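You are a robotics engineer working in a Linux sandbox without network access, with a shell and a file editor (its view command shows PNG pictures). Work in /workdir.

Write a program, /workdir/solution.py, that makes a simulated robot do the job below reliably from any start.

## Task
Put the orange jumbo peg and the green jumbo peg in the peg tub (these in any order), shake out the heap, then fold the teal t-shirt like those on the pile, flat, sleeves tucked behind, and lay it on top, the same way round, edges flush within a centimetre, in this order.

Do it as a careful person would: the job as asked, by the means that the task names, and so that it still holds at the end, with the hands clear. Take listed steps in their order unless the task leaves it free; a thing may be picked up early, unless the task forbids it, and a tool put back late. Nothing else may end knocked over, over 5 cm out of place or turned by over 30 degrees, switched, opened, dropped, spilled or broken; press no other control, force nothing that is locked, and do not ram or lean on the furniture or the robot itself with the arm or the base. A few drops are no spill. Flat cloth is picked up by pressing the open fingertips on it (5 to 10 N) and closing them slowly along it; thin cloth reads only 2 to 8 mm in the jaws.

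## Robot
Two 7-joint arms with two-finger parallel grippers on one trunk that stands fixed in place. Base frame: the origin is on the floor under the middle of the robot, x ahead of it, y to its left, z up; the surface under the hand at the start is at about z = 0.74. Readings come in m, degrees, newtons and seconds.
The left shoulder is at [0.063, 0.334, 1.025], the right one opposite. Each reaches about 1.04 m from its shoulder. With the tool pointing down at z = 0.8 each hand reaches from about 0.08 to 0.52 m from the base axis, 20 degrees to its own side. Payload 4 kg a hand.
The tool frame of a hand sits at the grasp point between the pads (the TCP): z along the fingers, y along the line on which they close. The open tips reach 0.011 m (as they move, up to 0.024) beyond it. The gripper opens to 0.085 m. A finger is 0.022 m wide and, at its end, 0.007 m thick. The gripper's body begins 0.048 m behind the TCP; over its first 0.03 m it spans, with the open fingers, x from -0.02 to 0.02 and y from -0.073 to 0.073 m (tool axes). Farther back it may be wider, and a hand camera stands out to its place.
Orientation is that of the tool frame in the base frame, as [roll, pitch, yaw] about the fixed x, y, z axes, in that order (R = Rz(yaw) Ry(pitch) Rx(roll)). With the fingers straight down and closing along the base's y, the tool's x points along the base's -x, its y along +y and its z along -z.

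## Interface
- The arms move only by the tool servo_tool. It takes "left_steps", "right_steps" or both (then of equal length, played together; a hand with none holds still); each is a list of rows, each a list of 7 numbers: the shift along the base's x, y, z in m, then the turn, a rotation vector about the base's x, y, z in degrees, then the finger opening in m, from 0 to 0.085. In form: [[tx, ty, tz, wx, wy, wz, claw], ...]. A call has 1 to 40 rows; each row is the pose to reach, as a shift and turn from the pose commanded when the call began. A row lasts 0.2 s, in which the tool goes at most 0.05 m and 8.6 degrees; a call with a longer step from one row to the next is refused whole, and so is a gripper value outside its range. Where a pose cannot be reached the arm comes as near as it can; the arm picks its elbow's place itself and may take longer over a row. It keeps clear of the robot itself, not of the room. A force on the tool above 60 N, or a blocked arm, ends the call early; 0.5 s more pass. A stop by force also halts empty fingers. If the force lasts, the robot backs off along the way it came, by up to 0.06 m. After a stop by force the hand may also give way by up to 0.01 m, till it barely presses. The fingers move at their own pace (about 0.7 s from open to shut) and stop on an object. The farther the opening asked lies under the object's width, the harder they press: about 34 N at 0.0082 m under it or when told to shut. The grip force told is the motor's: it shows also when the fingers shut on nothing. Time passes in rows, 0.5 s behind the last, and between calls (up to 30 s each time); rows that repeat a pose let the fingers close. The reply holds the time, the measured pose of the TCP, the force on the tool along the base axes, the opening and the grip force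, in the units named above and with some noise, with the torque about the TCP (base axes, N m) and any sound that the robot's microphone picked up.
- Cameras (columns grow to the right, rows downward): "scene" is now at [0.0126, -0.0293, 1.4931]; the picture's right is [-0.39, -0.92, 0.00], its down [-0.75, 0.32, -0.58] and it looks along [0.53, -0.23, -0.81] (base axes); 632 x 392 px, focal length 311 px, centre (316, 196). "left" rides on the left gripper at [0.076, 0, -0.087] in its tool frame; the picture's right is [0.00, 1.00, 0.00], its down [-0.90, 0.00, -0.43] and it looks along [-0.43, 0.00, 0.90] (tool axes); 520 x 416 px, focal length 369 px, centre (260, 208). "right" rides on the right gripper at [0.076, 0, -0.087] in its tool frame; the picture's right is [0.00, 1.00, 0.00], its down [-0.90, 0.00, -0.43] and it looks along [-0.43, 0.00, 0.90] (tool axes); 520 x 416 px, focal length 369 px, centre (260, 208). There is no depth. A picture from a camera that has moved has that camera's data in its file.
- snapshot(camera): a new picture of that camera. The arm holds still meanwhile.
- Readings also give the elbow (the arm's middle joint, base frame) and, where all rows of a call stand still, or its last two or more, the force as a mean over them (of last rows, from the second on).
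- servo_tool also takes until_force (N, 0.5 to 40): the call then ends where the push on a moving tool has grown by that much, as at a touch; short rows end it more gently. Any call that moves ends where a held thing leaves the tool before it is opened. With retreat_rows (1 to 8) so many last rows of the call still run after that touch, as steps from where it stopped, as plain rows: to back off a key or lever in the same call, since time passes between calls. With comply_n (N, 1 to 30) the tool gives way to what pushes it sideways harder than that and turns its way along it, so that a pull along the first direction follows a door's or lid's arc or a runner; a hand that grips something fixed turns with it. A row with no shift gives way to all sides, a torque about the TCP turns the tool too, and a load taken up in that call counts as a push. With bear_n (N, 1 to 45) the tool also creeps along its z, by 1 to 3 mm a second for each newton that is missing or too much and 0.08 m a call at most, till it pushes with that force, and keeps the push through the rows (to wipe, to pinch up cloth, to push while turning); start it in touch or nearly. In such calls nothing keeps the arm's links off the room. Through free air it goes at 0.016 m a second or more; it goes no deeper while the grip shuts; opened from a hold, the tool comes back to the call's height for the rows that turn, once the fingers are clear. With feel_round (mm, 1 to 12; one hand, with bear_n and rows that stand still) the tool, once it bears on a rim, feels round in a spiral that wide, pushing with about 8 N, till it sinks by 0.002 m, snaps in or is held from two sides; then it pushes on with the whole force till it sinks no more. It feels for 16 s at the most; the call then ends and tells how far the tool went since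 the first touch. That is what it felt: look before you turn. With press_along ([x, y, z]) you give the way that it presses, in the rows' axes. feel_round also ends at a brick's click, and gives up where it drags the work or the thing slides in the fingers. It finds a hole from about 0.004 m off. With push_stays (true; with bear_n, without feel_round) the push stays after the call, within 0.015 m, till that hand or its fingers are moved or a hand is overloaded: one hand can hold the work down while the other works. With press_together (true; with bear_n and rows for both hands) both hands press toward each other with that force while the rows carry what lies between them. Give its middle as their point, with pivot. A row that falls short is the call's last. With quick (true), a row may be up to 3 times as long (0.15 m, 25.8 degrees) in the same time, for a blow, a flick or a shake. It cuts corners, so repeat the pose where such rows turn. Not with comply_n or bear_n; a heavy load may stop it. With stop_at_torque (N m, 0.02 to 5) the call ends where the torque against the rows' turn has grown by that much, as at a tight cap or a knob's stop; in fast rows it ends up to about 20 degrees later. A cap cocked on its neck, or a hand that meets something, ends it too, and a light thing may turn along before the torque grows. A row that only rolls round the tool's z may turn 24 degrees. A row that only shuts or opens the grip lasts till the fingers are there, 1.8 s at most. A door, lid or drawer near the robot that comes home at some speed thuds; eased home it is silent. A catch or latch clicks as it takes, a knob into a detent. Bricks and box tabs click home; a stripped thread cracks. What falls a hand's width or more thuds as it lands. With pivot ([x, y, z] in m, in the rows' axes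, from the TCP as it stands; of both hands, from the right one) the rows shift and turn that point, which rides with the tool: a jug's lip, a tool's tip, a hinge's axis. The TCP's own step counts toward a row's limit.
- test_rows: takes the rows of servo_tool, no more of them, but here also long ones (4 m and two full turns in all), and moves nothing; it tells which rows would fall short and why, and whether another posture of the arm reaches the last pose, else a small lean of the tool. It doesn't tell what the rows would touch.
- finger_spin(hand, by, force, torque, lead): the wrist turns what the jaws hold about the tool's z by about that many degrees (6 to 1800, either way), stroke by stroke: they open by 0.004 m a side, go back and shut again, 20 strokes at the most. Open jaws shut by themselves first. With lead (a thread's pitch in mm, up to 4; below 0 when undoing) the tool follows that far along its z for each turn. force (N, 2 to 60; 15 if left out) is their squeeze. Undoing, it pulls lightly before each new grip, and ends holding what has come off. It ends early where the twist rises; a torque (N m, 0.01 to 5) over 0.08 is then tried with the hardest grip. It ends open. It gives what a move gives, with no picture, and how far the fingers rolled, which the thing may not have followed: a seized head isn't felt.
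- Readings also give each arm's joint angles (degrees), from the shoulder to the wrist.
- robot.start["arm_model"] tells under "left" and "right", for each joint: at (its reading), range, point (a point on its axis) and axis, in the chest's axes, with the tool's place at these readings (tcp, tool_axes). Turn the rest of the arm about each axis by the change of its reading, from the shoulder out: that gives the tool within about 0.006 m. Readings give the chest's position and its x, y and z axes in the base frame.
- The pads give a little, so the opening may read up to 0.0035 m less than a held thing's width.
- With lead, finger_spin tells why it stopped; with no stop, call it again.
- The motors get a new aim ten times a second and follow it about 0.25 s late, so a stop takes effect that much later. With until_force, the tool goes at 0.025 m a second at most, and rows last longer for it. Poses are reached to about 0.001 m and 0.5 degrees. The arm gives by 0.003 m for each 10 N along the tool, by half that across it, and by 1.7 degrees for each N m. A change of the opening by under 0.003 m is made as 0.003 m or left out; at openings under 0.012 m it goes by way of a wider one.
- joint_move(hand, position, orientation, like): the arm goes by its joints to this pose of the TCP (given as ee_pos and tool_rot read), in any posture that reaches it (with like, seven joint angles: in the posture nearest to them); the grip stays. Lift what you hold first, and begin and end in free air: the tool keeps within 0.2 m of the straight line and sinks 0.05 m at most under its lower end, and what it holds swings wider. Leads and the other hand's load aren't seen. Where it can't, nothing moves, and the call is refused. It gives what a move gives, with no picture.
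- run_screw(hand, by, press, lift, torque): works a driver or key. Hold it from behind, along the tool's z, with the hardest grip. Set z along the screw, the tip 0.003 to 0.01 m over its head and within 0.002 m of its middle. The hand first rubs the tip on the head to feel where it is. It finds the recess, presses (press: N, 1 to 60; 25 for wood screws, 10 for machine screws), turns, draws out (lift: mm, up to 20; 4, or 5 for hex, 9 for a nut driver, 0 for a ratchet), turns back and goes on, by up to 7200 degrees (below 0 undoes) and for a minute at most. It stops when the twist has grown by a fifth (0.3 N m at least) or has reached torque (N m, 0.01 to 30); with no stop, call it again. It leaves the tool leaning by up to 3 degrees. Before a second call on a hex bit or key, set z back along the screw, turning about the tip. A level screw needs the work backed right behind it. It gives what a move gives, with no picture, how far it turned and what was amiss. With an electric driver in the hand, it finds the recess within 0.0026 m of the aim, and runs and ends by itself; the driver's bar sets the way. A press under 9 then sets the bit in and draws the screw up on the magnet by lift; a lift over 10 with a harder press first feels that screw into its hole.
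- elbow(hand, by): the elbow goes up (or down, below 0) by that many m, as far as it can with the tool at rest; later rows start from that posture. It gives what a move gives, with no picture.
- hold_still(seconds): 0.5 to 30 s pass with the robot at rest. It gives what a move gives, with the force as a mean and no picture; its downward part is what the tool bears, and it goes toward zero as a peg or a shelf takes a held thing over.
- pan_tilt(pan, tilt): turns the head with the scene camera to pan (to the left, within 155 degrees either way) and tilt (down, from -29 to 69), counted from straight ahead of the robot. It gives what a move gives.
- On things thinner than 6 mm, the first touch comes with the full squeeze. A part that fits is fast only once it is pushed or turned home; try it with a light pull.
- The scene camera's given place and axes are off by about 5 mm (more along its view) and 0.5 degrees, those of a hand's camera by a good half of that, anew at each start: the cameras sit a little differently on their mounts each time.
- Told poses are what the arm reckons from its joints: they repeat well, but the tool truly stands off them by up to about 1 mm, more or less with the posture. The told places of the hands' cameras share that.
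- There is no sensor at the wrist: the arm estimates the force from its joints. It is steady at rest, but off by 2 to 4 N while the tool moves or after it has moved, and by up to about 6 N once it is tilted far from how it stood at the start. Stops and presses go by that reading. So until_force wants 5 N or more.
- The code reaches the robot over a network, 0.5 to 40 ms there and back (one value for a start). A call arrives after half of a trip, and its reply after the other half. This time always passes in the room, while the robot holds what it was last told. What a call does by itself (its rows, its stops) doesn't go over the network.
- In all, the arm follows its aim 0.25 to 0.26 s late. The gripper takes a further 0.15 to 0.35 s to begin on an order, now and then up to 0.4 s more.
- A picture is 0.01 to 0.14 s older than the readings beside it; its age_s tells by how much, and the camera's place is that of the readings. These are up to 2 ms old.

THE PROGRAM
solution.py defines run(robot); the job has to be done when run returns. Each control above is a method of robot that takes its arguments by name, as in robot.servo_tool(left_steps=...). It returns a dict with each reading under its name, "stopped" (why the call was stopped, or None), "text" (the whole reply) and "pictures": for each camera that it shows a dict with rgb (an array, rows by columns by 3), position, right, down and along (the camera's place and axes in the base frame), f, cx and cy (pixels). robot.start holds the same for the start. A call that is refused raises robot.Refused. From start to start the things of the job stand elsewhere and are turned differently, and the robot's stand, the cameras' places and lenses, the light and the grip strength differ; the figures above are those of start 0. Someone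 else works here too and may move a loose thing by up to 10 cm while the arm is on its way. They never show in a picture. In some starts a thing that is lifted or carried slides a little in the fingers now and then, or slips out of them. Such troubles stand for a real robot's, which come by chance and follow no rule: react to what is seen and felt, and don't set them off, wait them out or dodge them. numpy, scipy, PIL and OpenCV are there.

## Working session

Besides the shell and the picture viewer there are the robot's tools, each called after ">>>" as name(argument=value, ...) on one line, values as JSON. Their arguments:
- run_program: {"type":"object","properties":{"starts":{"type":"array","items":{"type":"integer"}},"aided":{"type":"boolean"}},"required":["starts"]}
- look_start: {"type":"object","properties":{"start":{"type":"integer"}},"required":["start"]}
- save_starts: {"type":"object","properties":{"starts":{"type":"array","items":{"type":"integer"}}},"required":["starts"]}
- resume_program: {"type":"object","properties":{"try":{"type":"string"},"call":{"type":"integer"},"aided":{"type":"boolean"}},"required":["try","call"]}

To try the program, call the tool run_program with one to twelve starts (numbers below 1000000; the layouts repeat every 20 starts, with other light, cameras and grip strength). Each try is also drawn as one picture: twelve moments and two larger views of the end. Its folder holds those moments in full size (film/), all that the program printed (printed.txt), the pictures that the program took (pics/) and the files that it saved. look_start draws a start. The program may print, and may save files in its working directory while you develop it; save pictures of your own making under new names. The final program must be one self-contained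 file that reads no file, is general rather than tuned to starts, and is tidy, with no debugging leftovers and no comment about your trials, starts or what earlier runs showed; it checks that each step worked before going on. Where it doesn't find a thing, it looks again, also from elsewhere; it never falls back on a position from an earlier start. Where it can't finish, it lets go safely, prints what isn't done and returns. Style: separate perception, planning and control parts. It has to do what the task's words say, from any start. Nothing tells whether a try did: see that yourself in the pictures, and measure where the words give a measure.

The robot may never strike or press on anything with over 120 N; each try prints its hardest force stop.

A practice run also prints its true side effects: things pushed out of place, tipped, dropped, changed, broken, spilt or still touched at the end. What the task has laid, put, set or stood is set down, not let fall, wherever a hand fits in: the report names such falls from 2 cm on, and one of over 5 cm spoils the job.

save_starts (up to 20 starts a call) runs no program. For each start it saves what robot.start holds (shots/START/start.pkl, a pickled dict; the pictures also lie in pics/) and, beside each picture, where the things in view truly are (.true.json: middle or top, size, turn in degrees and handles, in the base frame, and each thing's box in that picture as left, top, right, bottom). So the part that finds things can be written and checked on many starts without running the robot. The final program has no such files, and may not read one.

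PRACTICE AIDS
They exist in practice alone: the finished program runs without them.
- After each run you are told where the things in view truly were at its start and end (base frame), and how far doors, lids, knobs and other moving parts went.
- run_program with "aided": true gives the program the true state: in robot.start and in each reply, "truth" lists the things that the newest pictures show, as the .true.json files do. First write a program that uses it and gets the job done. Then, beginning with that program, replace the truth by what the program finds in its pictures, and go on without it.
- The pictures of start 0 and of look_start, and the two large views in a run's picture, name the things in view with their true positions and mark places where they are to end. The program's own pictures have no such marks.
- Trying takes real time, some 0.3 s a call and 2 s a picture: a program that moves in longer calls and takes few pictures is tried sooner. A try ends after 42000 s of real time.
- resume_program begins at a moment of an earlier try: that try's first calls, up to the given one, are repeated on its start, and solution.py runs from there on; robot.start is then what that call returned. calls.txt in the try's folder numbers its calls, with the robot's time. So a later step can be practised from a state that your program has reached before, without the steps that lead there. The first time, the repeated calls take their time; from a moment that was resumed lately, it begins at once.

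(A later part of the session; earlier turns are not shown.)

```bash
cd /workdir; python3 -c "
import json,pickle,numpy as np
np.set_printoptions(precision=3,suppress=True,linewidth=200)
for i in range(20):
    d=json.load(open(f'shots/{i}/pics/000_scene.true.json'))
    for t in d['things']:
        if t['name']=='teal t-shirt':
            c=np.array(t['centre']);c[2]=0
            print(i,(np.array(t['own_corners'])-c).ravel(),np.array(t['neck'])-c,t['lies_open'])
    s=pickle.load(open(f'shots/{i}/start.pkl','rb'))
    print('     ',s['left_joint angles'],s['right_joint angles'],[ (round(p['f']),p['rgb'].shape) for p in s['pictures'].values()])
"
python3 -c "
import mujoco;print(mujoco.__version__)"
python3 -c "
import pickle,numpy as np
from PIL import Image
ims=[pickle.load(open(f'shots/{i}/start.pkl','rb'))['pictures']['left']['rgb'] for i in [1,2,5,6,10,14]]
W=Image.new('RGB',(520*3,416*2))
for k,i in enumerate(ims): W.paste(Image.fromarray(i),((k%3)*520,(k//3)*416))
W.save(f'view/a.png')
"
```

```text
0 [ 0.044 -0.008  0.741 -0.006 -0.027  0.742 -0.115 -0.01   0.741  0.04   0.057  0.741] [-0.029  0.     0.796] 0.18
      [34.3, 47.5, -13.7, 24.9, 10.6, 108.2, 139.7] [-0.2, 17.4, 39.5, 83.4, -11.1, 83.2, -140.3] [(311, (392, 632, 3)), (369, (416, 520, 3)), (369, (416, 520, 3))]
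1 [ 0.044 -0.008  0.741 -0.006 -0.027  0.742 -0.115 -0.01   0.741  0.04   0.057  0.741] [-0.029  0.     0.796] 0.18
      [43.1, 21.3, -4.2, 83.0, 1.6, 75.7, 132.5] [32.8, 16.3, 69.8, 87.9, -15.3, 86.3, -142.8] [(257, (392, 632, 3)), (369, (416, 520, 3)), (369, (416, 520, 3))]
2 [ 0.044 -0.008  0.741 -0.006 -0.027  0.742 -0.115 -0.01   0.741  0.04   0.057  0.741] [-0.029  0.     0.796] 0.18
      [42.3, 23.0, -7.0, 83.2, 2.8, 74.0, 130.5] [20.3, 14.2, 50.1, 94.3, -11.2, 76.7, -148.5] [(235, (392, 632, 3)), (369, (416, 520, 3)), (369, (416, 520, 3))]
3 [-0.004  0.079  0.741  0.005  0.007  0.741 -0.098 -0.049  0.741  0.077  0.055  0.741] [-0.022 -0.084  0.745] 0.21
      [42.6, 39.0, -11.3, 42.8, 7.1, 98.5, 129.7] [-82.1, -23.0, -39.5, 107.4, -14.3, 90.7, -135.3] [(301, (392, 632, 3)), (369, (416, 520, 3)), (369, (416, 520, 3))]
4 [ 0.004 -0.079  0.741 -0.005 -0.007  0.741  0.098  0.05   0.741 -0.077 -0.055  0.741] [0.022 0.084 0.745] 0.2
      [20.5, 22.4, -19.1, 67.9, 7.2, 90.8, 141.8] [-48.5, 33.7, -87.3, 88.1, 33.7, 90.0, 141.8] [(259, (392, 632, 3)), (369, (416, 520, 3)), (369, (416, 520, 3))]
5 [ 0.004 -0.079  0.741 -0.005 -0.007  0.741  0.098  0.049  0.741 -0.077 -0.055  0.741] [0.022 0.084 0.745] 0.2
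      [45.9, 23.6, -2.5, 82.6, 1.1, 73.8, 131.4] [40.0, 12.2, 62.4, 87.6, -10.8, 86.7, -157.5] [(255, (392, 632, 3)), (369, (416, 520, 3)), (369, (416, 520, 3))]
6 [-0.044  0.007  0.741  0.006  0.027  0.742  0.116  0.009  0.741 -0.04  -0.058  0.741] [ 0.03  -0.001  0.796] 0.18
      [54.0, 25.0, 6.6, 74.5, -2.8, 80.5, 132.4] [8.2, 24.0, 46.2, 82.1, -17.4, 81.2, -141.8] [(261, (392, 632, 3)), (369, (416, 520, 3)), (369, (416, 520, 3))]
7 [-0.004  0.079  0.741  0.005  0.007  0.741 -0.098 -0.049  0.741  0.077  0.055  0.741] [-0.022 -0.084  0.745] 0.21
      [50.3, 36.7, 9.8, 54.0, -5.8, 89.7, 137.6] [-5.4, 17.6, 35.3, 80.3, -10.1, 85.2, -139.7] [(281, (392, 632, 3)), (369, (416, 520, 3)), (369, (416, 520, 3))]
8 [ 0.044 -0.007  0.741 -0.006 -0.027  0.742 -0.116 -0.009  0.741  0.04   0.058  0.741] [-0.029  0.001  0.796] 0.18
      [32.1, 42.7, -10.2, 41.1, 7.0, 96.6, 141.2] [38.5, 18.6, 62.3, 86.8, -16.5, 84.5, -155.8] [(289, (392, 632, 3)), (369, (416, 520, 3)), (369, (416, 520, 3))]
9 [-0.004  0.079  0.741  0.005  0.007  0.741 -0.098 -0.049  0.741  0.077  0.055  0.741] [-0.022 -0.084  0.745] 0.21
      [29.6, 38.8, -7.6, 42.6, 4.7, 98.8, 145.2] [32.2, 21.1, 66.9, 81.5, -19.4, 89.8, -146.7] [(248, (392, 632, 3)), (369, (416, 520, 3)), (369, (416, 520, 3))]
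10 [ 0.004 -0.079  0.741 -0.005 -0.007  0.741  0.098  0.05   0.741 -0.077 -0.055  0.741] [0.022 0.084 0.745] 0.2
      [40.4, 19.9, -4.7, 89.5, 1.7, 70.7, 134.5] [10.9, 29.3, 47.8, 81.2, -21.7, 79.0, -142.7] [(269, (392, 632, 3)), (369, (416, 520, 3)), (369, (416, 520, 3))]
11 [-0.044  0.007  0.741  0.006  0.027  0.742  0.116  0.01   0.741 -0.04  -0.058  0.741] [0.03  0.    0.796] 0.18
      [19.9, 26.6, -22.2, 80.3, 10.0, 75.2, 137.3] [-43.8, 38.1, -86.0, 91.6, 38.1, 86.2, 135.9] [(274, (392, 632, 3)), (369, (416, 520, 3)), (369, (416, 520, 3))]
12 [-0.004  0.079  0.741  0.005  0.007  0.741 -0.098 -0.049  0.741  0.077  0.055  0.741] [-0.022 -0.084  0.745] 0.21
      [50.3, 38.7, 10.5, 40.0, -6.7, 101.7, 136.5] [-17.7, 1.0, 11.1, 96.9, -0.1, 82.1, -151.0] [(304, (392, 632, 3)), (369, (416, 520, 3)), (369, (416, 520, 3))]
13 [ 0.044 -0.008  0.741 -0.006 -0.027  0.742 -0.116 -0.01   0.741  0.04   0.057  0.741] [-0.029  0.     0.796] 0.18
      [20.4, 36.4, -21.1, 52.9, 12.3, 92.5, 142.9] [33.8, 25.3, 67.6, 78.7, -23.3, 90.9, -148.7] [(260, (392, 632, 3)), (369, (416, 520, 3)), (369, (416, 520, 3))]
14 [ 0.044 -0.007  0.741 -0.006 -0.027  0.742 -0.116 -0.009  0.741  0.04   0.058  0.741] [-0.029  0.001  0.796] 0.18
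      [51.2, 24.2, 3.5, 77.2, -1.4, 78.6, 132.2] [-18.5, 24.2, 27.0, 79.3, -10.9, 79.1, -134.4] [(280, (392, 632, 3)), (369, (416, 520, 3)), (369, (416, 520, 3))]
15 [-0.044  0.007  0.741  0.006  0.027  0.742  0.116  0.01   0.741 -0.04  -0.058  0.741] [0.03  0.    0.796] 0.18
      [21.9, 24.2, -20.4, 65.7, 8.2, 91.4, 139.6] [-42.2, 32.8, -81.6, 85.5, 32.4, 89.2, 141.7] [(241, (392, 632, 3)), (369, (416, 520, 3)), (369, (416, 520, 3))]
16 [-0.004  0.079  0.741  0.005  0.007  0.741 -0.098 -0.049  0.741  0.077  0.055  0.741] [-0.022 -0.084  0.745] 0.21
      [33.7, 46.7, -15.3, 33.8, 11.2, 100.2, 137.7] [34.8, 20.5, 64.3, 92.3, -18.8, 79.0, -148.2] [(298, (392, 632, 3)), (369, (416, 520, 3)), (369, (416, 520, 3))]
17 [-0.044  0.007  0.741  0.006  0.027  0.742  0.116  0.009  0.741 -0.04  -0.058  0.741] [ 0.03  -0.001  0.796] 0.18
      [38.8, 53.1, -16.4, 28.9, 13.3, 98.9, 133.2] [1.6, 22.7, 39.0, 88.0, -14.6, 74.5, -140.8] [(251, (392, 632, 3)), (369, (416, 520, 3)), (369, (416, 520, 3))]
18 [-0.044  0.007  0.741  0.006  0.027  0.742  0.116  0.01   0.741 -0.04  -0.058  0.741] [0.03  0.    0.796] 0.18
      [51.7, 23.4, 5.0, 76.8, -2.0, 80.0, 133.2] [22.7, 18.8, 49.6, 92.2, -14.8, 75.8, -151.0] [(253, (392, 632, 3)), (369, (416, 520, 3)), (369, (416, 520, 3))]
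19 [ 0.004 -0.079  0.741 -0.005 -0.007  0.741  0.098  0.049  0.741 -0.077 -0.055  0.741] [0.022 0.084 0.745] 0.2
      [44.6, 21.3, -2.3, 82.3, 0.9, 76.4, 133.0] [8.8, 24.5, 50.6, 75.1, -18.7, 88.8, -140.5] [(247, (392, 632, 3)), (369, (416, 520, 3)), (369, (416, 520, 3))]
3.10.0
```

View /workdir/view/a.png

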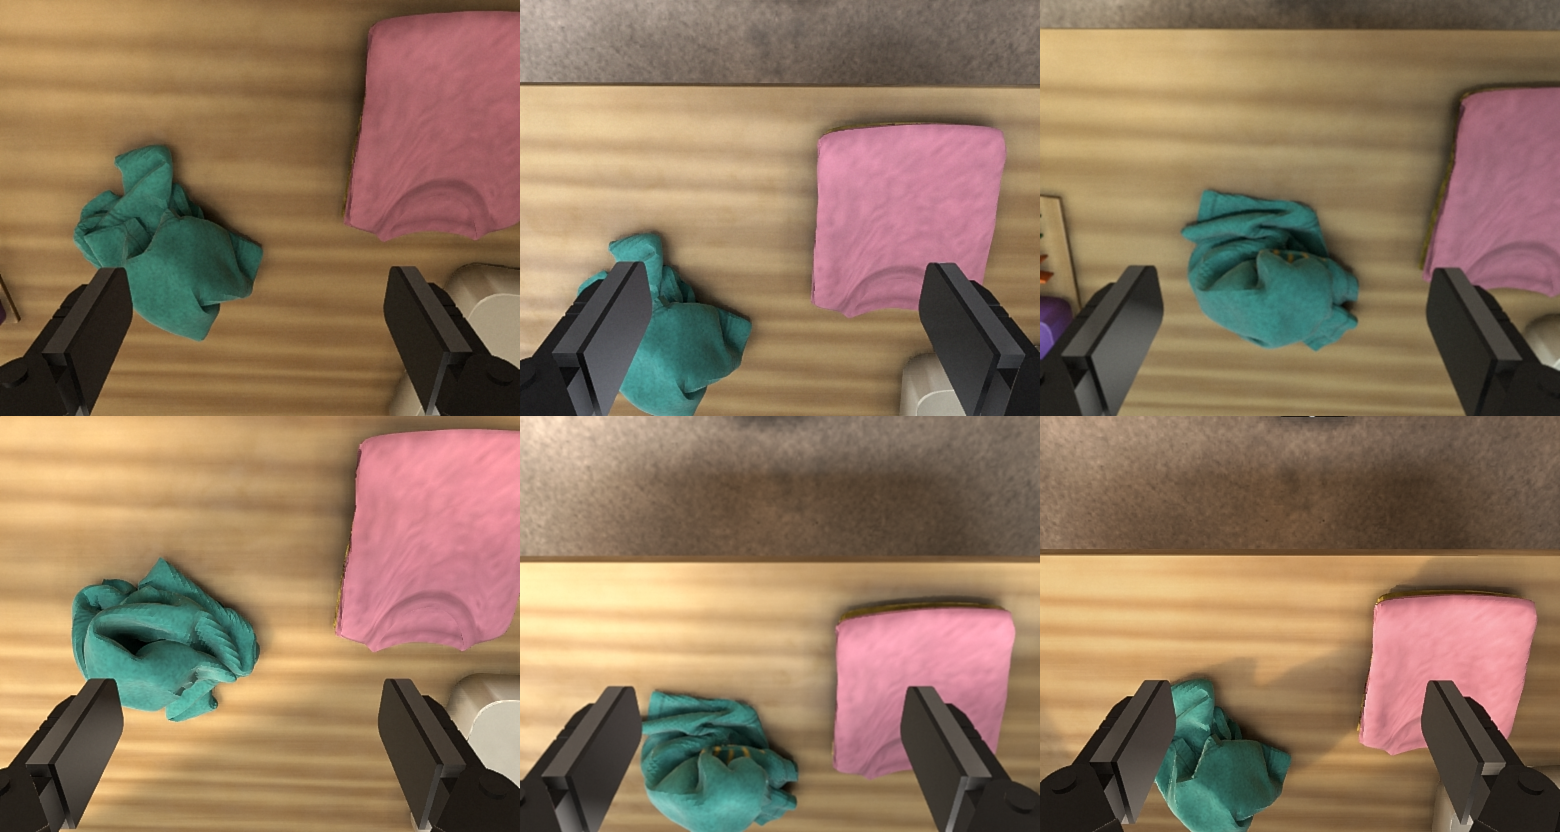

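```bash
cd /workdir; mkdir -p dev; cat > dev/util.py <<'E'
import numpy as np, cv2, json, pickle, glob, os
from PIL import Image
np.set_printoptions(precision=3,suppress=True,linewidth=200)
def loadpic(p):
    d=json.load(open(p.replace('.png','.json')))
    d={k:(np.array(v) if isinstance(v,list) else v) for k,v in d.items()}
    d['rgb']=np.array(Image.open(p).convert('RGB'))
    return d
def proj(p,X):
    D=np.asarray(X)-p['position']
    z=D@p['along']
    return np.stack([p['cx']+p['f']*(D@p['right'])/z,p['cy']+p['f']*(D@p['down'])/z],-1),z
def top(p,x0=0.1,x1=1.1,y0=-0.9,y1=0.7,res=0.002,z=0.74,grid=True):
    xs=np.arange(x1,x0,-res);ys=np.arange(y1,y0,-res)
    X,Y=np.meshgrid(xs,ys,indexing='ij')
    uv,d=proj(p,np.stack([X,Y,np.full_like(X,z)],-1))
    uv[d<0]=-1
    im=cv2.remap(p['rgb'],uv[...,0].astype('f4')-.5,uv[...,1].astype('f4')-.5,cv2.INTER_CUBIC)
    if grid:
        for x in np.arange(np.ceil(x0*10)/10,x1,0.1):
            r=int(round((x1-x)/res));im[min(r,len(xs)-1),::4]=255;cv2.putText(im,f'{x:.1f}',(0,r),0,.4,(255,255,0))
        for y in np.arange(np.ceil(y0*10)/10,y1,0.1):
            c=int(round((y1-y)/res));im[::4,min(c,len(ys)-1)]=255;cv2.putText(im,f'{y:.1f}',(c,10),0,.4,(255,255,0))
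    return im
def mont(ims,cols,path,scale=1):
    ims=[cv2.resize(i,None,fx=scale,fy=scale,interpolation=cv2.INTER_AREA if scale<1 else cv2.INTER_CUBIC) if scale!=1 else i for i in ims]
    h=max(i.shape[0] for i in ims);w=max(i.shape[1] for i in ims)
    rows=(len(ims)+cols-1)//cols
    W=np.zeros((h*rows,w*cols,3),'u1')
    for k,i in enumerate(ims):
        if i.ndim==2:i=np.dstack([i]*3)
        W[(k//cols)*h:(k//cols)*h+i.shape[0],(k%cols)*w:(k%cols)*w+i.shape[1]]=i
    Image.fromarray(W).save(path)
E
cd dev; python3 -c "
from util import *
mont([top(loadpic(f'../shots/{i}/pics/000_scene.png'),res=0.0022) for i in [0,4,14,19]],2,'../view/a.png')"
```

```text
(no output)
```

View /workdir/view/a.png

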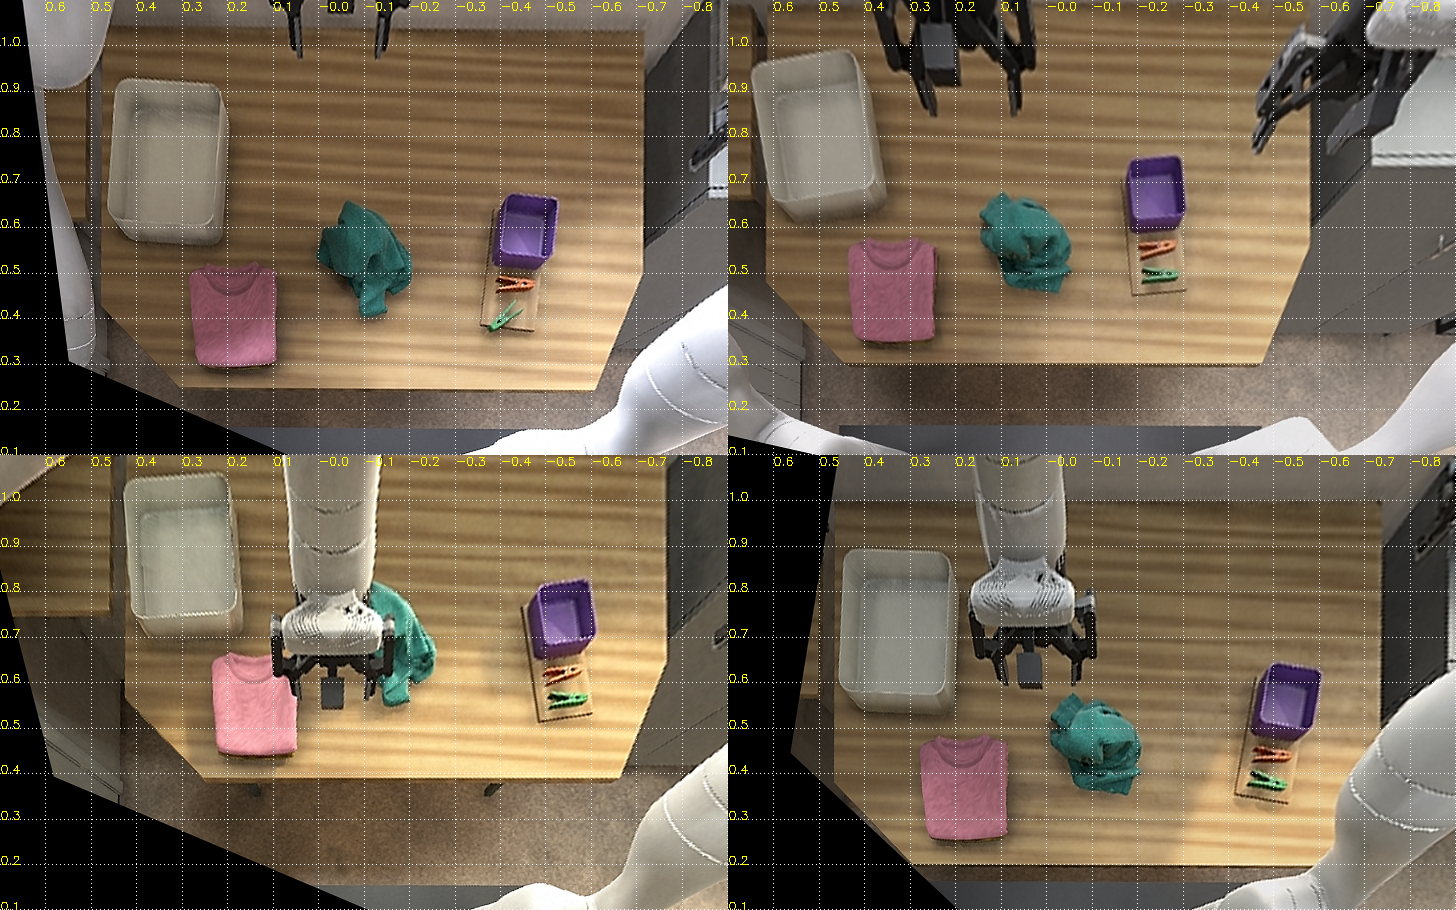

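```bash
cd /workdir; cat > dev/base0.py <<'E'
import numpy as np, cv2, time, pickle
from scipy.spatial.transform import Rotation as Rot
np.set_printoptions(precision=3,suppress=True,linewidth=200)
def rpy(a): return Rot.from_euler('xyz',a,degrees=True)
def frame(z,y):
    z=np.array(z,float);z/=np.linalg.norm(z);y=np.array(y,float);y-=z*(y@z);y/=np.linalg.norm(y)
    return Rot.from_matrix(np.stack([np.cross(y,z),y,z],1))
def down(yaw=0): return Rot.from_euler('z',yaw,degrees=True)*frame([0,0,-1],[0,1,0])
class Bot:
    def __init__(s,robot):
        s.r=robot;s.last=robot.start;s.p={};s.R={};s.g={}
        for h in('left','right'):
            s.sync(h);s.g[h]=min(0.085,s.last[h+'_finger_gap'])
            if s.last[h+'_grasp_force']>5:s.g[h]=0
    def sync(s,h):
        s.p[h]=np.array(s.last[h+'_ee_pos']);s.R[h]=rpy(s.last[h+'_tool_rot'])
    def rep(s,tag=''):
        L=s.last
        print(tag,'t',L['time'],'stop',L['stopped'])
        for h in('left','right'):
            print('   ',h,L[h+'_ee_pos'],L[h+'_tool_rot'],'F',L[h+'_contact_force'],'gap',L[h+'_finger_gap'],L[h+'_grasp_force'],'q',L[h+'_joint angles'])
    def play(s,paths,**kw):
        n=max(len(v) for v in paths.values())
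        for a in range(0,n,40):
            args={}
            for h,v in paths.items():
                v=v+[v[-1]]*(n-len(v))
                args[h+'_steps']=[[*map(float,p-s.p[h]),*map(float,(R*s.R[h].inv()).as_rotvec(degrees=True)),float(g)] for p,R,g in v[a:a+40]]
                s.p[h],s.R[h],s.g[h]=v[a:a+40][-1]
            t=time.time()
            s.last=s.r.servo_tool(**args,**kw)
            print('call',len(v[a:a+40]),'rows, real',round(time.time()-t,1),'sim',s.last['time'])
            if s.last['stopped'] or 'bear_n' in kw:
                for h in paths:s.sync(h)
                if s.last['stopped']:print('STOPPED',s.last['stopped']);break
            for h in paths:
                e=np.linalg.norm(s.p[h]-s.last[h+'_ee_pos'])
                if e>0.008: print('SHORT',h,e,s.last['text']);s.sync(h)
        return s.last
    def move(s,left=None,right=None,v=0.045,w=8,hold=0,**kw):
        T={h:t for h,t in(('left',left),('right',right)) if t is not None}
        T={h:(np.array(t[0] if t[0] is not None else s.p[h],float),t[1] if len(t)>1 and t[1] is not None else s.R[h],t[2] if len(t)>2 else s.g[h]) for h,t in T.items()}
        n=1
        for h,(p,R,g) in T.items():
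            n=max(n,int(np.ceil(np.linalg.norm(p-s.p[h])/v)),int(np.ceil(np.degrees((R*s.R[h].inv()).magnitude())/w)))
        P={}
        for h,(p,R,g) in T.items():
            rv=(R*s.R[h].inv()).as_rotvec()
            P[h]=[(s.p[h]+(p-s.p[h])*k/n,Rot.from_rotvec(rv*k/n)*s.R[h],g) for k in range(1,n+1)]
            P[h]+=[P[h][-1]]*hold
        return s.play(P,**kw)
    def grip(s,h,g,n=1,**kw):
        g0=s.g[h]
        return s.play({h:[(s.p[h],s.R[h],g0+(g-g0)*k/n) for k in range(1,n+1)]},**kw)
    def snap(s,c):
        t=time.time()
        s.last=s.r.snapshot(camera=c)
        print('snap',c,round(time.time()-t,1))
        return s.last['pictures'][c]
    def shirt(s):
        for t in s.last.get('truth',[]) if isinstance(s.last.get('truth'),list) else s.last.get('truth',{}).get('things',[]):
            if t['name']=='teal t-shirt': return t
E
cat dev/base0.py > solution.py; cat >> solution.py <<'E'
def run(robot):
    b=Bot(robot)
    print(robot.start.get('truth'))
    c=np.array([0.523,0.0,0.775])
    b.move(left=([0.42,0.30,1.15],),right=([0.42,-0.35,1.15],))
    print(b.last.keys(), b.last['pictures'].keys());print(b.last['text'])
    b.last=robot.pan_tilt(pan=0,tilt=55);print(b.last['pictures'].keys())
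    b.snap('scene');b.snap('left')
    b.move(right=([0.535,0.0,0.90],))
    b.move(right=([0.535,0.0,0.81],),v=0.02);b.rep()
    b.grip('right',0);b.rep()
    b.move(right=([0.535,0.0,1.1],));b.rep();b.snap('scene');print(b.shirt())
    b.move(right=([0.50,0.0,1.30],));b.rep()
    b.last=robot.pan_tilt(pan=0,tilt=42)
    b.snap('scene');print(b.shirt())
    b.move(left=([0.42,0.30,1.05],frame([0.2,-1,0],[1,0,0])));b.rep();b.snap('left')
E
```

```text
(no output)
```

>>> run_program(starts=[8], aided=true)

```text
start 8: the program ran to its end; ended at 22 s after 14 calls; force stops 0; side effects: child tee is still touched; picture: runs/002_start8/film.png
truly, at the start (base frame, m): jumbo peg middle [0.47, -0.33, 0.756], turned -65.0 degrees; peg tub top [0.565, -0.295, 0.752], turned -70.0 degrees; jumbo peg middle [0.415, -0.35, 0.756], turned -76.0 degrees; teal t-shirt middle [0.523, 0.0, 0.775], its own corners (two of the hem, then the upper outer ends) [[0.567, -0.007, 0.741], [0.517, -0.027, 0.742], [0.407, -0.009, 0.741], [0.563, 0.058, 0.741]], the middle of its top edge [0.494, 0.001, 0.796], 18% lying open; peg tub middle [0.565, -0.295, 0.77], turned -70.0 degrees; small wooden board middle [0.509, -0.315, 0.744], turned -70.0 degrees; folded pink t-shirt middle [0.397, 0.281, 0.771], turned -89.0 degrees
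truly, at the end (base frame, m): jumbo peg middle [0.47, -0.33, 0.756], turned -65.0 degrees; peg tub top [0.565, -0.295, 0.752], turned -70.0 degrees; jumbo peg middle [0.415, -0.35, 0.756], turned -76.0 degrees; teal t-shirt middle [0.527, -0.001, 0.911], its own corners (two of the hem, then the upper outer ends) [[0.551, -0.036, 0.765], [0.507, -0.017, 0.8], [0.445, 0.001, 0.871], [0.566, 0.067, 0.81]], the middle of its top edge [0.481, 0.005, 0.976], 13% lying open; folded pink t-shirt middle [0.397, 0.281, 0.771], turned -89.0 degrees; folded yellow t-shirt middle [0.405, 0.283, 0.75], turned -91.0 degrees; peg tub middle [0.565, -0.295, 0.77], turned -70.0 degrees; small wooden board middle [0.509, -0.315, 0.744], turned -70.0 degrees; washing tray middle [0.702, 0.413, 0.77], turned -100.0 degrees
]
right_finger_gap: 0.008
right_grasp_force: 31.2
right_joint angles: [63.0, 68.6, 111.2, 60.6, -80.3, 118.0, -175.5]
right_elbow: [0.2508, 0.0149, 1.173]
right hand out of reach, approached as far as the arm can: row 1 (row 1: joint 6, 7 at its end (1 is at the shoulder); short by 0.033 m and 0.0 degrees)
right joints allow a turn about the tool's z of: [0.0, -360.0]
chest position: [0.0001, 0.0001, 1.0248]
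chest axes: [[1.0, 0.0, 0.0], [0.0, 1.0, 0.0], [0.0, 0.0, 1.0]]
head pan, tilt: [0.1, 55.1]
 t 15.2 stop None
    left [0.4207, 0.2998, 1.1499] [180.0, 0.0, -180.0] F [-1.7, -1.7, 0.4] gap 0.0852 0.1 q [-2.2, 6.8, -7.9, 80.2, 0.9, 93.0, 174.4]
    right [0.5321, -0.0031, 1.0061] [179.7, 0.2, -179.6] F [0.1, -0.5, -2.3] gap 0.008 31.2 q [63.0, 68.6, 111.2, 60.6, -80.3, 118.0, -175.5]
snap scene 0.5
{'name': 'teal t-shirt', 'centre': [0.527, -0.002, 0.911], 'corners': [[0.437, 0.014, 0.906], [0.525, -0.106, 0.847], [0.608, -0.027, 0.825], [0.555, 0.074, 0.825]], 'top_z': 1.026, 'own_corners': [[0.551, -0.037, 0.765], [0.507, -0.018, 0.8], [0.445, 0.001, 0.871], [0.566, 0.066, 0.81]], 'lies_open': 0.13, 'neck': [0.481, 0.005, 0.976]}
call 15 rows, real 47.6 sim 21.9
SHORT left 0.014531001341958467 time: 21.9
left_ee_pos: [0.4191, 0.2997, 1.0645]
left_tool_rot: [-145.0, 77.0, 144.5]
left_contact_force: [-2.1, -2.9, 0.3]
left_wrist_torque: [0.07, 0.16, 0.45]
left_finger_gap: 0.0852
left_grasp_force: 0.1
left_joint angles: [-44.2, 121.2, -175.4, 119.9, 67.4, 97.6, 175.2]
left_elbow: [0.306, 0.594, 0.807]
left hand out of reach, approached as far as the arm can: row 14 (row 14: joint 3, 7 at its end (1 is at the shoulder); short by 0.007 m and 8.0 degrees)
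right_ee_pos: [0.5321, -0.0028, 1.006]
right_tool_rot: [179.7, 0.2, -179.5]
right_contact_force: [0.1, -0.5, -1.9]
right_wrist_torque: [0.18, -0.06, 0.06]
right_finger_gap: 0.008
right_grasp_force: 31.0
right_joint angles: [63.0, 68.6, 111.2, 60.6, -80.3, 118.0, -175.5]
right_elbow: [0.2508, 0.0149, 1.173]
left joints allow a turn about the tool's z of: [0.0, -360.0]
chest position: [0.0001, 0.0001, 1.0248]
chest axes: [[1.0, 0.0, 0.0], [0.0, 1.0, 0.0], [0.0, 0.0, 1.0]]
head pan, tilt: [0.1, 42.1]
 t 21.9 stop None
    left [0.4191, 0.2997, 1.0645] [-145.0, 77.0, 144.5] F [-2.1, -2.9, 0.3] gap 0.0852 0.1 q [-44.2, 121.2, -175.4, 119.9, 67.4, 97.6, 175.2]
    right [0.5321, -0.0028, 1.006] [179.7, 0.2, -179.5] F [0.1, -0.5, -1.9] gap 0.008 31.0 q [63.0, 68.6, 111.2, 60.6, -80.3, 118.0, -175.5]
snap left 0.9
```

```bash
cd /workdir; ls runs/002_start8 runs/002_start8/*/; cat runs/002_start8/calls.txt; grep -v '^left_\|^right_\|^chest' runs/002_start8/printed.txt | cut -c1-400
```

```text
runs/002_start8:
calls.txt
film
film.png
pics
printed.txt
solution.py

runs/002_start8/film/:
00_0s.png
01_4s.png
02_4s.png
03_13s.png
04_13s.png
05_15s.png
06_15s.png
07_16s.png
08_16s.png
09_22s.png
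10_22s.png
11_22s.png

runs/002_start8/pics/:
000_left.json
000_left.png
000_right.json
000_right.png
000_scene.json
000_scene.png
003_scene.json
003_scene.png
004_left.json
004_left.png
010_scene.json
010_scene.png
013_scene.json
013_scene.png
016_left.json
016_left.png
1 2.9 s servo_tool
2 4.0 s pan_tilt
3 4.0 s snapshot
4 4.0 s snapshot
5 7.4 s servo_tool
6 8.9 s servo_tool
7 12.9 s servo_tool
8 14.5 s servo_tool
9 14.5 s snapshot
10 15.2 s servo_tool
11 16.4 s pan_tilt
12 16.4 s snapshot
13 21.9 s servo_tool
14 21.9 s snapshot
[{'name': 'jumbo peg', 'centre': [0.47, -0.33, 0.756], 'size': [0.077, 0.028, 0.017], 'yaw': -65.0, 'tilt': 0, 'foot_top_z': [0.748, 0.765]}, {'name': 'peg tub', 'top': [0.565, -0.295, 0.752], 'size': [0.104, 0.119], 'yaw': -70.0}, {'name': 'jumbo peg', 'centre': [0.415, -0.35, 0.756], 'size': [0.077, 0.028, 0.017], 'yaw': -76.0, 'tilt': 0, 'foot_top_z': [0.748, 0.765]}, {'name': 'teal t-shirt', '
call 8 rows, real 1.5 sim 2.9
dict_keys(['stopped', 'text', 'time', 'left_ee_pos', 'left_tool_rot', 'left_contact_force', 'left_wrist_torque', 'left_finger_gap', 'left_grasp_force', 'left_joint angles', 'left_elbow', 'right_ee_pos', 'right_tool_rot', 'right_contact_force', 'right_wrist_torque', 'right_finger_gap', 'right_grasp_force', 'right_joint angles', 'right_elbow', "left joints allow a turn about the tool's z of", "right
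time: 2.9
left joints allow a turn about the tool's z of: [0.0, -350.0]
right joints allow a turn about the tool's z of: [50.0, -350.0]
head pan, tilt: [-7.9, 54.9]
dict_keys([])
snap scene 0.4
snap left 0.3
call 10 rows, real 1.7 sim 7.4
call 5 rows, real 5.6 sim 8.9
 t 8.9 stop None
    left [0.4207, 0.2998, 1.15] [180.0, 0.0, -180.0] F [-0.9, -2.5, 0.8] gap 0.0852 0.1 q [-2.1, 6.8, -7.9, 80.2, 0.9, 93.0, 174.4]
    right [0.5347, -0.0004, 0.8105] [180.0, 0.0, 180.0] F [-0.3, -1.8, 0.9] gap 0.0852 0.0 q [67.7, 73.1, 83.1, 76.9, -72.0, 87.3, -172.2]
call 1 rows, real 35.3 sim 12.9
 t 12.9 stop None
    left [0.4207, 0.2998, 1.1499] [180.0, 0.0, -180.0] F [-1.0, -2.5, 0.7] gap 0.0852 0.0 q [-2.1, 6.8, -7.9, 80.2, 0.9, 93.0, 174.4]
    right [0.5346, -0.0003, 0.8104] [179.9, 0.0, -179.9] F [-0.1, -1.7, 0.9] gap 0.008 31.7 q [67.7, 73.1, 83.0, 77.0, -72.0, 87.2, -172.0]
call 7 rows, real 16.9 sim 14.5
SHORT right 0.10362325993713974 time: 14.5
right hand out of reach, approached as far as the arm can: row 5 (row 5: joint 6, 7 at its end (1 is at the shoulder); short by 0.022 m and 0.0 degrees)
right joints allow a turn about the tool's z of: [0.0, -360.0]
head pan, tilt: [0.1, 55.1]
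 t 14.5 stop None
    left [0.4206, 0.2999, 1.15] [180.0, 0.0, -180.0] F [-1.8, -1.7, 0.4] gap 0.0852 0.1 q [-2.2, 6.8, -7.9, 80.2, 0.9, 93.0, 174.4]
    right [0.5339, -0.0019, 0.9964] [179.6, 0.2, -179.5] F [-0.3, -1.3, -1.6] gap 0.008 30.6 q [63.1, 69.6, 111.2, 61.6, -81.0, 117.4, -175.0]
snap scene 0.5
{'name': 'teal t-shirt', 'centre': [0.528, -0.001, 0.902], 'corners': [[0.439, 0.016, 0.897], [0.528, -0.108, 0.84], [0.611, -0.025, 0.816], [0.557, 0.072, 0.815]], 'top_z': 1.017, 'own_corners': [[0.555, -0.035, 0.756], [0.511, -0.017, 0.791], [0.446, 0.002, 0.862], [0.569, 0.063, 0.8]], 'lies_open': 0.14, 'neck': [0.483, 0.006, 0.967]}
call 7 rows, real 6.6 sim 15.2
SHORT right 0.29566404921802725 time: 15.2
right hand out of reach, approached as far as the arm can: row 1 (row 1: joint 6, 7 at its end (1 is at the shoulder); short by 0.033 m and 0.0 degrees)
right joints allow a turn about the tool's z of: [0.0, -360.0]
head pan, tilt: [0.1, 55.1]
 t 15.2 stop None
    left [0.4207, 0.2998, 1.1499] [180.0, 0.0, -180.0] F [-1.7, -1.7, 0.4] gap 0.0852 0.1 q [-2.2, 6.8, -7.9, 80.2, 0.9, 93.0, 174.4]
    right [0.5321, -0.0031, 1.0061] [179.7, 0.2, -179.6] F [0.1, -0.5, -2.3] gap 0.008 31.2 q [63.0, 68.6, 111.2, 60.6, -80.3, 118.0, -175.5]
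snap scene 0.5
{'name': 'teal t-shirt', 'centre': [0.527, -0.002, 0.911], 'corners': [[0.437, 0.014, 0.906], [0.525, -0.106, 0.847], [0.608, -0.027, 0.825], [0.555, 0.074, 0.825]], 'top_z': 1.026, 'own_corners': [[0.551, -0.037, 0.765], [0.507, -0.018, 0.8], [0.445, 0.001, 0.871], [0.566, 0.066, 0.81]], 'lies_open': 0.13, 'neck': [0.481, 0.005, 0.976]}
call 15 rows, real 47.6 sim 21.9
SHORT left 0.014531001341958467 time: 21.9
left hand out of reach, approached as far as the arm can: row 14 (row 14: joint 3, 7 at its end (1 is at the shoulder); short by 0.007 m and 8.0 degrees)
left joints allow a turn about the tool's z of: [0.0, -360.0]
head pan, tilt: [0.1, 42.1]
 t 21.9 stop None
    left [0.4191, 0.2997, 1.0645] [-145.0, 77.0, 144.5] F [-2.1, -2.9, 0.3] gap 0.0852 0.1 q [-44.2, 121.2, -175.4, 119.9, 67.4, 97.6, 175.2]
    right [0.5321, -0.0028, 1.006] [179.7, 0.2, -179.5] F [0.1, -0.5, -1.9] gap 0.008 31.0 q [63.0, 68.6, 111.2, 60.6, -80.3, 118.0, -175.5]
snap left 0.9
```

View /workdir/runs/002_start8/film.png

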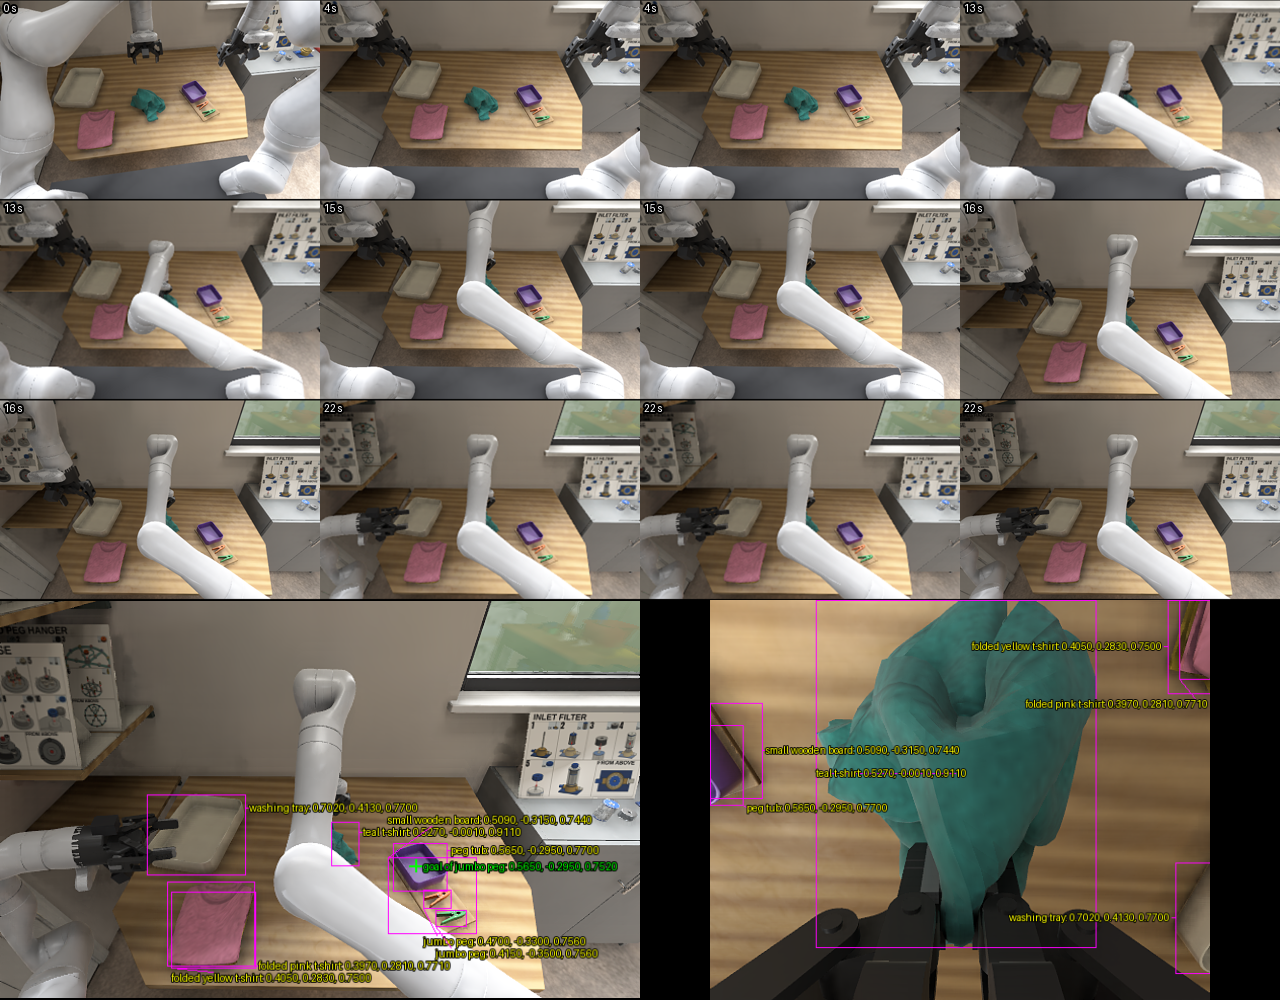

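```bash
cd /workdir; cat > dev/kin0.py <<'E'
class Kin:
    def __init__(s,start,h):
        m=start['arm_model'][h]
        C=np.array(start['chest axes']).T;c=np.array(start['chest position'])
        s.at=np.radians(m['at']);s.rng=np.radians(m['range'])
        s.pt=np.array(m['point'])@C.T+c;s.ax=np.array(m['axis'])@C.T
        s.ax/=np.linalg.norm(s.ax,axis=1)[:,None]
        s.tcp=C@np.array(m['tcp'])+c;s.R0=C@np.array(m['tool_axes']).T
        s.K=[np.cross(np.eye(3),a) for a in s.ax]
    def fk(s,q):
        R=np.eye(3);t=np.zeros(3);P=[];A=[]
        for i in range(7):
            P.append(R@s.pt[i]+t);A.append(R@s.ax[i])
            d=q[i]-s.at[i];K=s.K[i]
            Ri=np.eye(3)+np.sin(d)*K+(1-np.cos(d))*K@K
            t=t+R@(s.pt[i]-Ri@s.pt[i]);R=R@Ri
        return R@s.tcp+t,R@s.R0,np.array(P),np.array(A)
    def ik(s,p,R,q,it=60,pref=None):
        q=np.array(q,float);Rm=R.as_matrix()
        for k in range(it):
            x,Rc,P,A=s.fk(q)
            e=np.r_[p-x,0.3*Rot.from_matrix(Rm@Rc.T).as_rotvec()]
            J=np.vstack([np.cross(A,x-P).T,0.3*A.T])
            Ji=J.T@np.linalg.inv(J@J.T+1e-4*np.eye(6))
            dq=Ji@e
            if pref is not None and k<it-8: dq+=(np.eye(7)-Ji@J)@(0.2*(pref-q))
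            elif np.linalg.norm(e)<1e-4:break
            q=np.clip(q+dq*min(1,0.3/max(abs(dq).max(),1e-9)),s.rng[:,0],s.rng[:,1])
        return q,np.linalg.norm(e)
E
cd dev; cat > t.py <<'E'
exec(open('base0.py').read());exec(open('kin0.py').read())
for i in [0,3,8]:
  st=pickle.load(open(f'../shots/{i}/start.pkl','rb'))
  for h in ('left','right'):
    k=Kin(st,h)
    x,R,P,A=k.fk(np.zeros(7))
    print(i,h,x,R.ravel());
    if i==0:print(P,A)
k=Kin(st,'right');print(k.fk(np.radians([63.0, 68.6, 111.2, 60.6, -80.3, 118.0, -175.5]))[:3])
k=Kin(st,'left');print(k.fk(np.radians([-44.2, 121.2, -175.4, 119.9, 67.4, 97.6, 175.2]))[:3])
E
python3 t.py
```

```text
0 left [0.06  0.329 2.069] [-1.  0. -0. -0. -1. -0. -0. -0.  1.]
[[0.06  0.33  0.896]
 [0.06  0.335 1.025]
 [0.06  0.342 1.235]
 [0.06  0.335 1.446]
 [0.06  0.329 1.654]
 [0.06  0.329 1.76 ]
 [0.06  0.329 1.927]] [[ 0.  0. -1.]
 [-0.  1.  0.]
 [-0.  0.  1.]
 [-0.  1. -0.]
 [-0.  0.  1.]
 [-0.  1. -0.]
 [-0. -0.  1.]]
0 right [ 0.06  -0.329  2.07 ] [-1.  0. -0. -0. -1.  0. -0.  0.  1.]
[[ 0.06  -0.33   0.896]
 [ 0.06  -0.335  1.025]
 [ 0.06  -0.342  1.235]
 [ 0.06  -0.335  1.446]
 [ 0.06  -0.329  1.654]
 [ 0.06  -0.329  1.76 ]
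 [ 0.06  -0.329  1.927]] [[ 0.  0.  1.]
 [-0.  1.  0.]
 [ 0.  0. -1.]
 [-0.  1. -0.]
 [ 0. -0. -1.]
 [-0.  1. -0.]
 [ 0. -0. -1.]]
3 left [0.06  0.329 2.069] [-1. -0. -0.  0. -1. -0. -0. -0.  1.]
3 right [ 0.06  -0.329  2.069] [-1.  0. -0. -0. -1. -0. -0. -0.  1.]
8 left [0.06  0.329 2.069] [-1.  0.  0. -0. -1. -0.  0. -0.  1.]
8 right [ 0.06  -0.329  2.069] [-1. -0. -0.  0. -1. -0. -0. -0.  1.]
(array([ 0.532, -0.003,  1.006]), array([[-1.   , -0.008,  0.004],
       [-0.008,  1.   ,  0.004],
       [-0.004,  0.004, -1.   ]]), array([[ 0.06 , -0.33 ,  0.896],
       [ 0.065, -0.332,  1.025],
       [ 0.159, -0.161,  1.102],
       [ 0.251,  0.015,  1.173],
       [ 0.438,  0.002,  1.266],
       [ 0.531, -0.004,  1.316],
       [ 0.531, -0.004,  1.148]]))
(array([0.419, 0.3  , 1.064]), array([[-0.185,  0.93 ,  0.317],
       [ 0.131,  0.343, -0.93 ],
       [-0.974, -0.131, -0.185]]), array([[0.06 , 0.33 , 0.896],
       [0.056, 0.334, 1.025],
       [0.181, 0.464, 0.916],
       [0.306, 0.594, 0.807],
       [0.315, 0.592, 1.016],
       [0.321, 0.588, 1.121],
       [0.374, 0.432, 1.09 ]]))
```

```bash
cd /workdir; cat >> dev/base0.py <<'E'
def tool(az=0,pitch=90,roll=0):
    return Rot.from_euler('z',az,degrees=True)*Rot.from_euler('y',pitch,degrees=True)*frame([1,0,0],[0,-1,0])*Rot.from_euler('z',roll,degrees=True)
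SG={'left':1,'right':-1}
def azim(h,p): return np.degrees(np.arctan2(p[1]-0.33*SG[h],p[0]-0.06))
def posture(k,h,p,R):
    q0=np.radians([-SG[h]*azim(h,p),20,0,90,0,50,0])
    return k.ik(np.array(p,float),R,q0,pref=q0)
def jm(b,h,p,R):
    q,e=posture(b.k[h],h,p,R)
    t=time.time()
    b.last=b.r.joint_move(hand=h,position=[float(x) for x in p],orientation=[float(x) for x in R.as_euler('xyz',degrees=True)],like=[float(x) for x in np.degrees(q)])
    print('jm',h,np.degrees(q),e,'real',round(time.time()-t,1),'sim',b.last['time'])
    b.sync(h)
E
cd dev; cat > t.py <<'E'
exec(open('base0.py').read());exec(open('kin0.py').read())
st=pickle.load(open(f'../shots/0/start.pkl','rb'))
h='left';k=Kin(st,h)
for p,pitch in [((.55,0,1.45),0),((.55,0,1.45),20),((.55,0,1.45),40),((.55,0,1.3),45),((.55,0,1.2),90),((.55,0,.9),0),((.55,0,.85),30),((.65,0,.85),20),((.65,-.15,.76),90),((.7,-.15,.76),90),((.75,-.15,.76),70),((.85,-.15,.76),55),((.3,0.1,.76),90),((.3,0.3,.76),90),((.45,0.3,1.1),90)]:
    q,e=posture(k,h,p,tool(azim(h,p),pitch));print(p,pitch,np.degrees(q).round(),round(e,4),k.fk(q)[2][3])
E
python3 t.py
cd ..; cat dev/base0.py dev/kin0.py > solution.py; cat >> solution.py <<'E'
def run(robot):
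    b=Bot(robot);b.k={h:Kin(robot.start,h) for h in SG}
    c=np.array(b.shirt()['centre'])
    jm(b,'left',[0.35,0.40,1.1],tool(-20,60))
    jm(b,'right',[0.40,-0.35,1.1],tool(20,90))
    b.last=robot.pan_tilt(pan=0,tilt=38)
    az=azim('right',c)
    b.move(right=([c[0],c[1],0.90],tool(az)));b.rep()
    b.move(right=([c[0],c[1],0.82],),v=0.03)
    b.grip('right',0);b.rep()
    b.move(right=([c[0],c[1],1.0],));b.rep()
    b.move(right=([c[0],c[1],1.35],tool(az,20)),left=([c[0]-0.2,c[1]+0.3,1.0],tool(-56,20)));b.rep()
    b.snap('scene');print(b.shirt());b.snap('left')
E
```

```text
(0.55, 0, 1.45) 0 [36. -5.  2. 94. -0.  1.  1.] 0.0001 [0.036 0.354 1.444]
(0.55, 0, 1.45) 20 [34.  1.  0. 69. -0. 41.  0.] 0.0 [0.068 0.331 1.446]
(0.55, 0, 1.45) 40 [34. 19.  1. 26. -1. 86.  0.] 0.0 [0.174 0.259 1.424]
(0.55, 0, 1.3) 45 [34.  9.  0. 66. -0. 59.  0.] 0.0001 [0.119 0.297 1.44 ]
(0.55, 0, 1.2) 90 [ 33.  58.   5.   2.  -6. 117.  -1.] 0.122 [0.363 0.14  1.246]
(0.55, 0, 0.9) 0 [  34.   66.    0.  133.    0. -109.   -0.] 0.0 [0.382 0.121 1.197]
(0.55, 0, 0.85) 30 [ 34.  46.  -0. 130.   0. -56.   0.] 0.0 [0.314 0.168 1.318]
(0.65, 0, 0.85) 20 [ 29.  55.   0. 118.   0. -62.  -0.] 0.0 [0.363 0.168 1.267]
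(0.65, -0.15, 0.76) 90 [ 38.  97.   6.   2.  -6. 114.  -2.] 0.2692 [0.392 0.076 0.976]
(0.7, -0.15, 0.76) 90 [ 34. 104.   9.   2. -11. 117.  -7.] 0.4063 [0.4   0.104 0.924]
(0.75, -0.15, 0.76) 70 [35. 87.  2.  2. -2. 71.  0.] 0.0037 [0.408 0.095 1.045]
(0.85, -0.15, 0.76) 55 [31. 93.  4.  2. -4. 58. -0.] 0.1407 [0.423 0.118 1.   ]
(0.3, 0.1, 0.76) 90 [ 43.  35.  -0. 128.   0.  17.   0.] 0.0 [0.238 0.169 1.37 ]
(0.3, 0.3, 0.76) 90 [  7.  32.  -0. 144.   0.   4.   0.] 0.0 [0.28  0.309 1.383]
(0.45, 0.3, 1.1) 90 [ 4. 11. -0. 85.  0. 85.  0.] 0.0001 [0.138 0.33  1.438]
```

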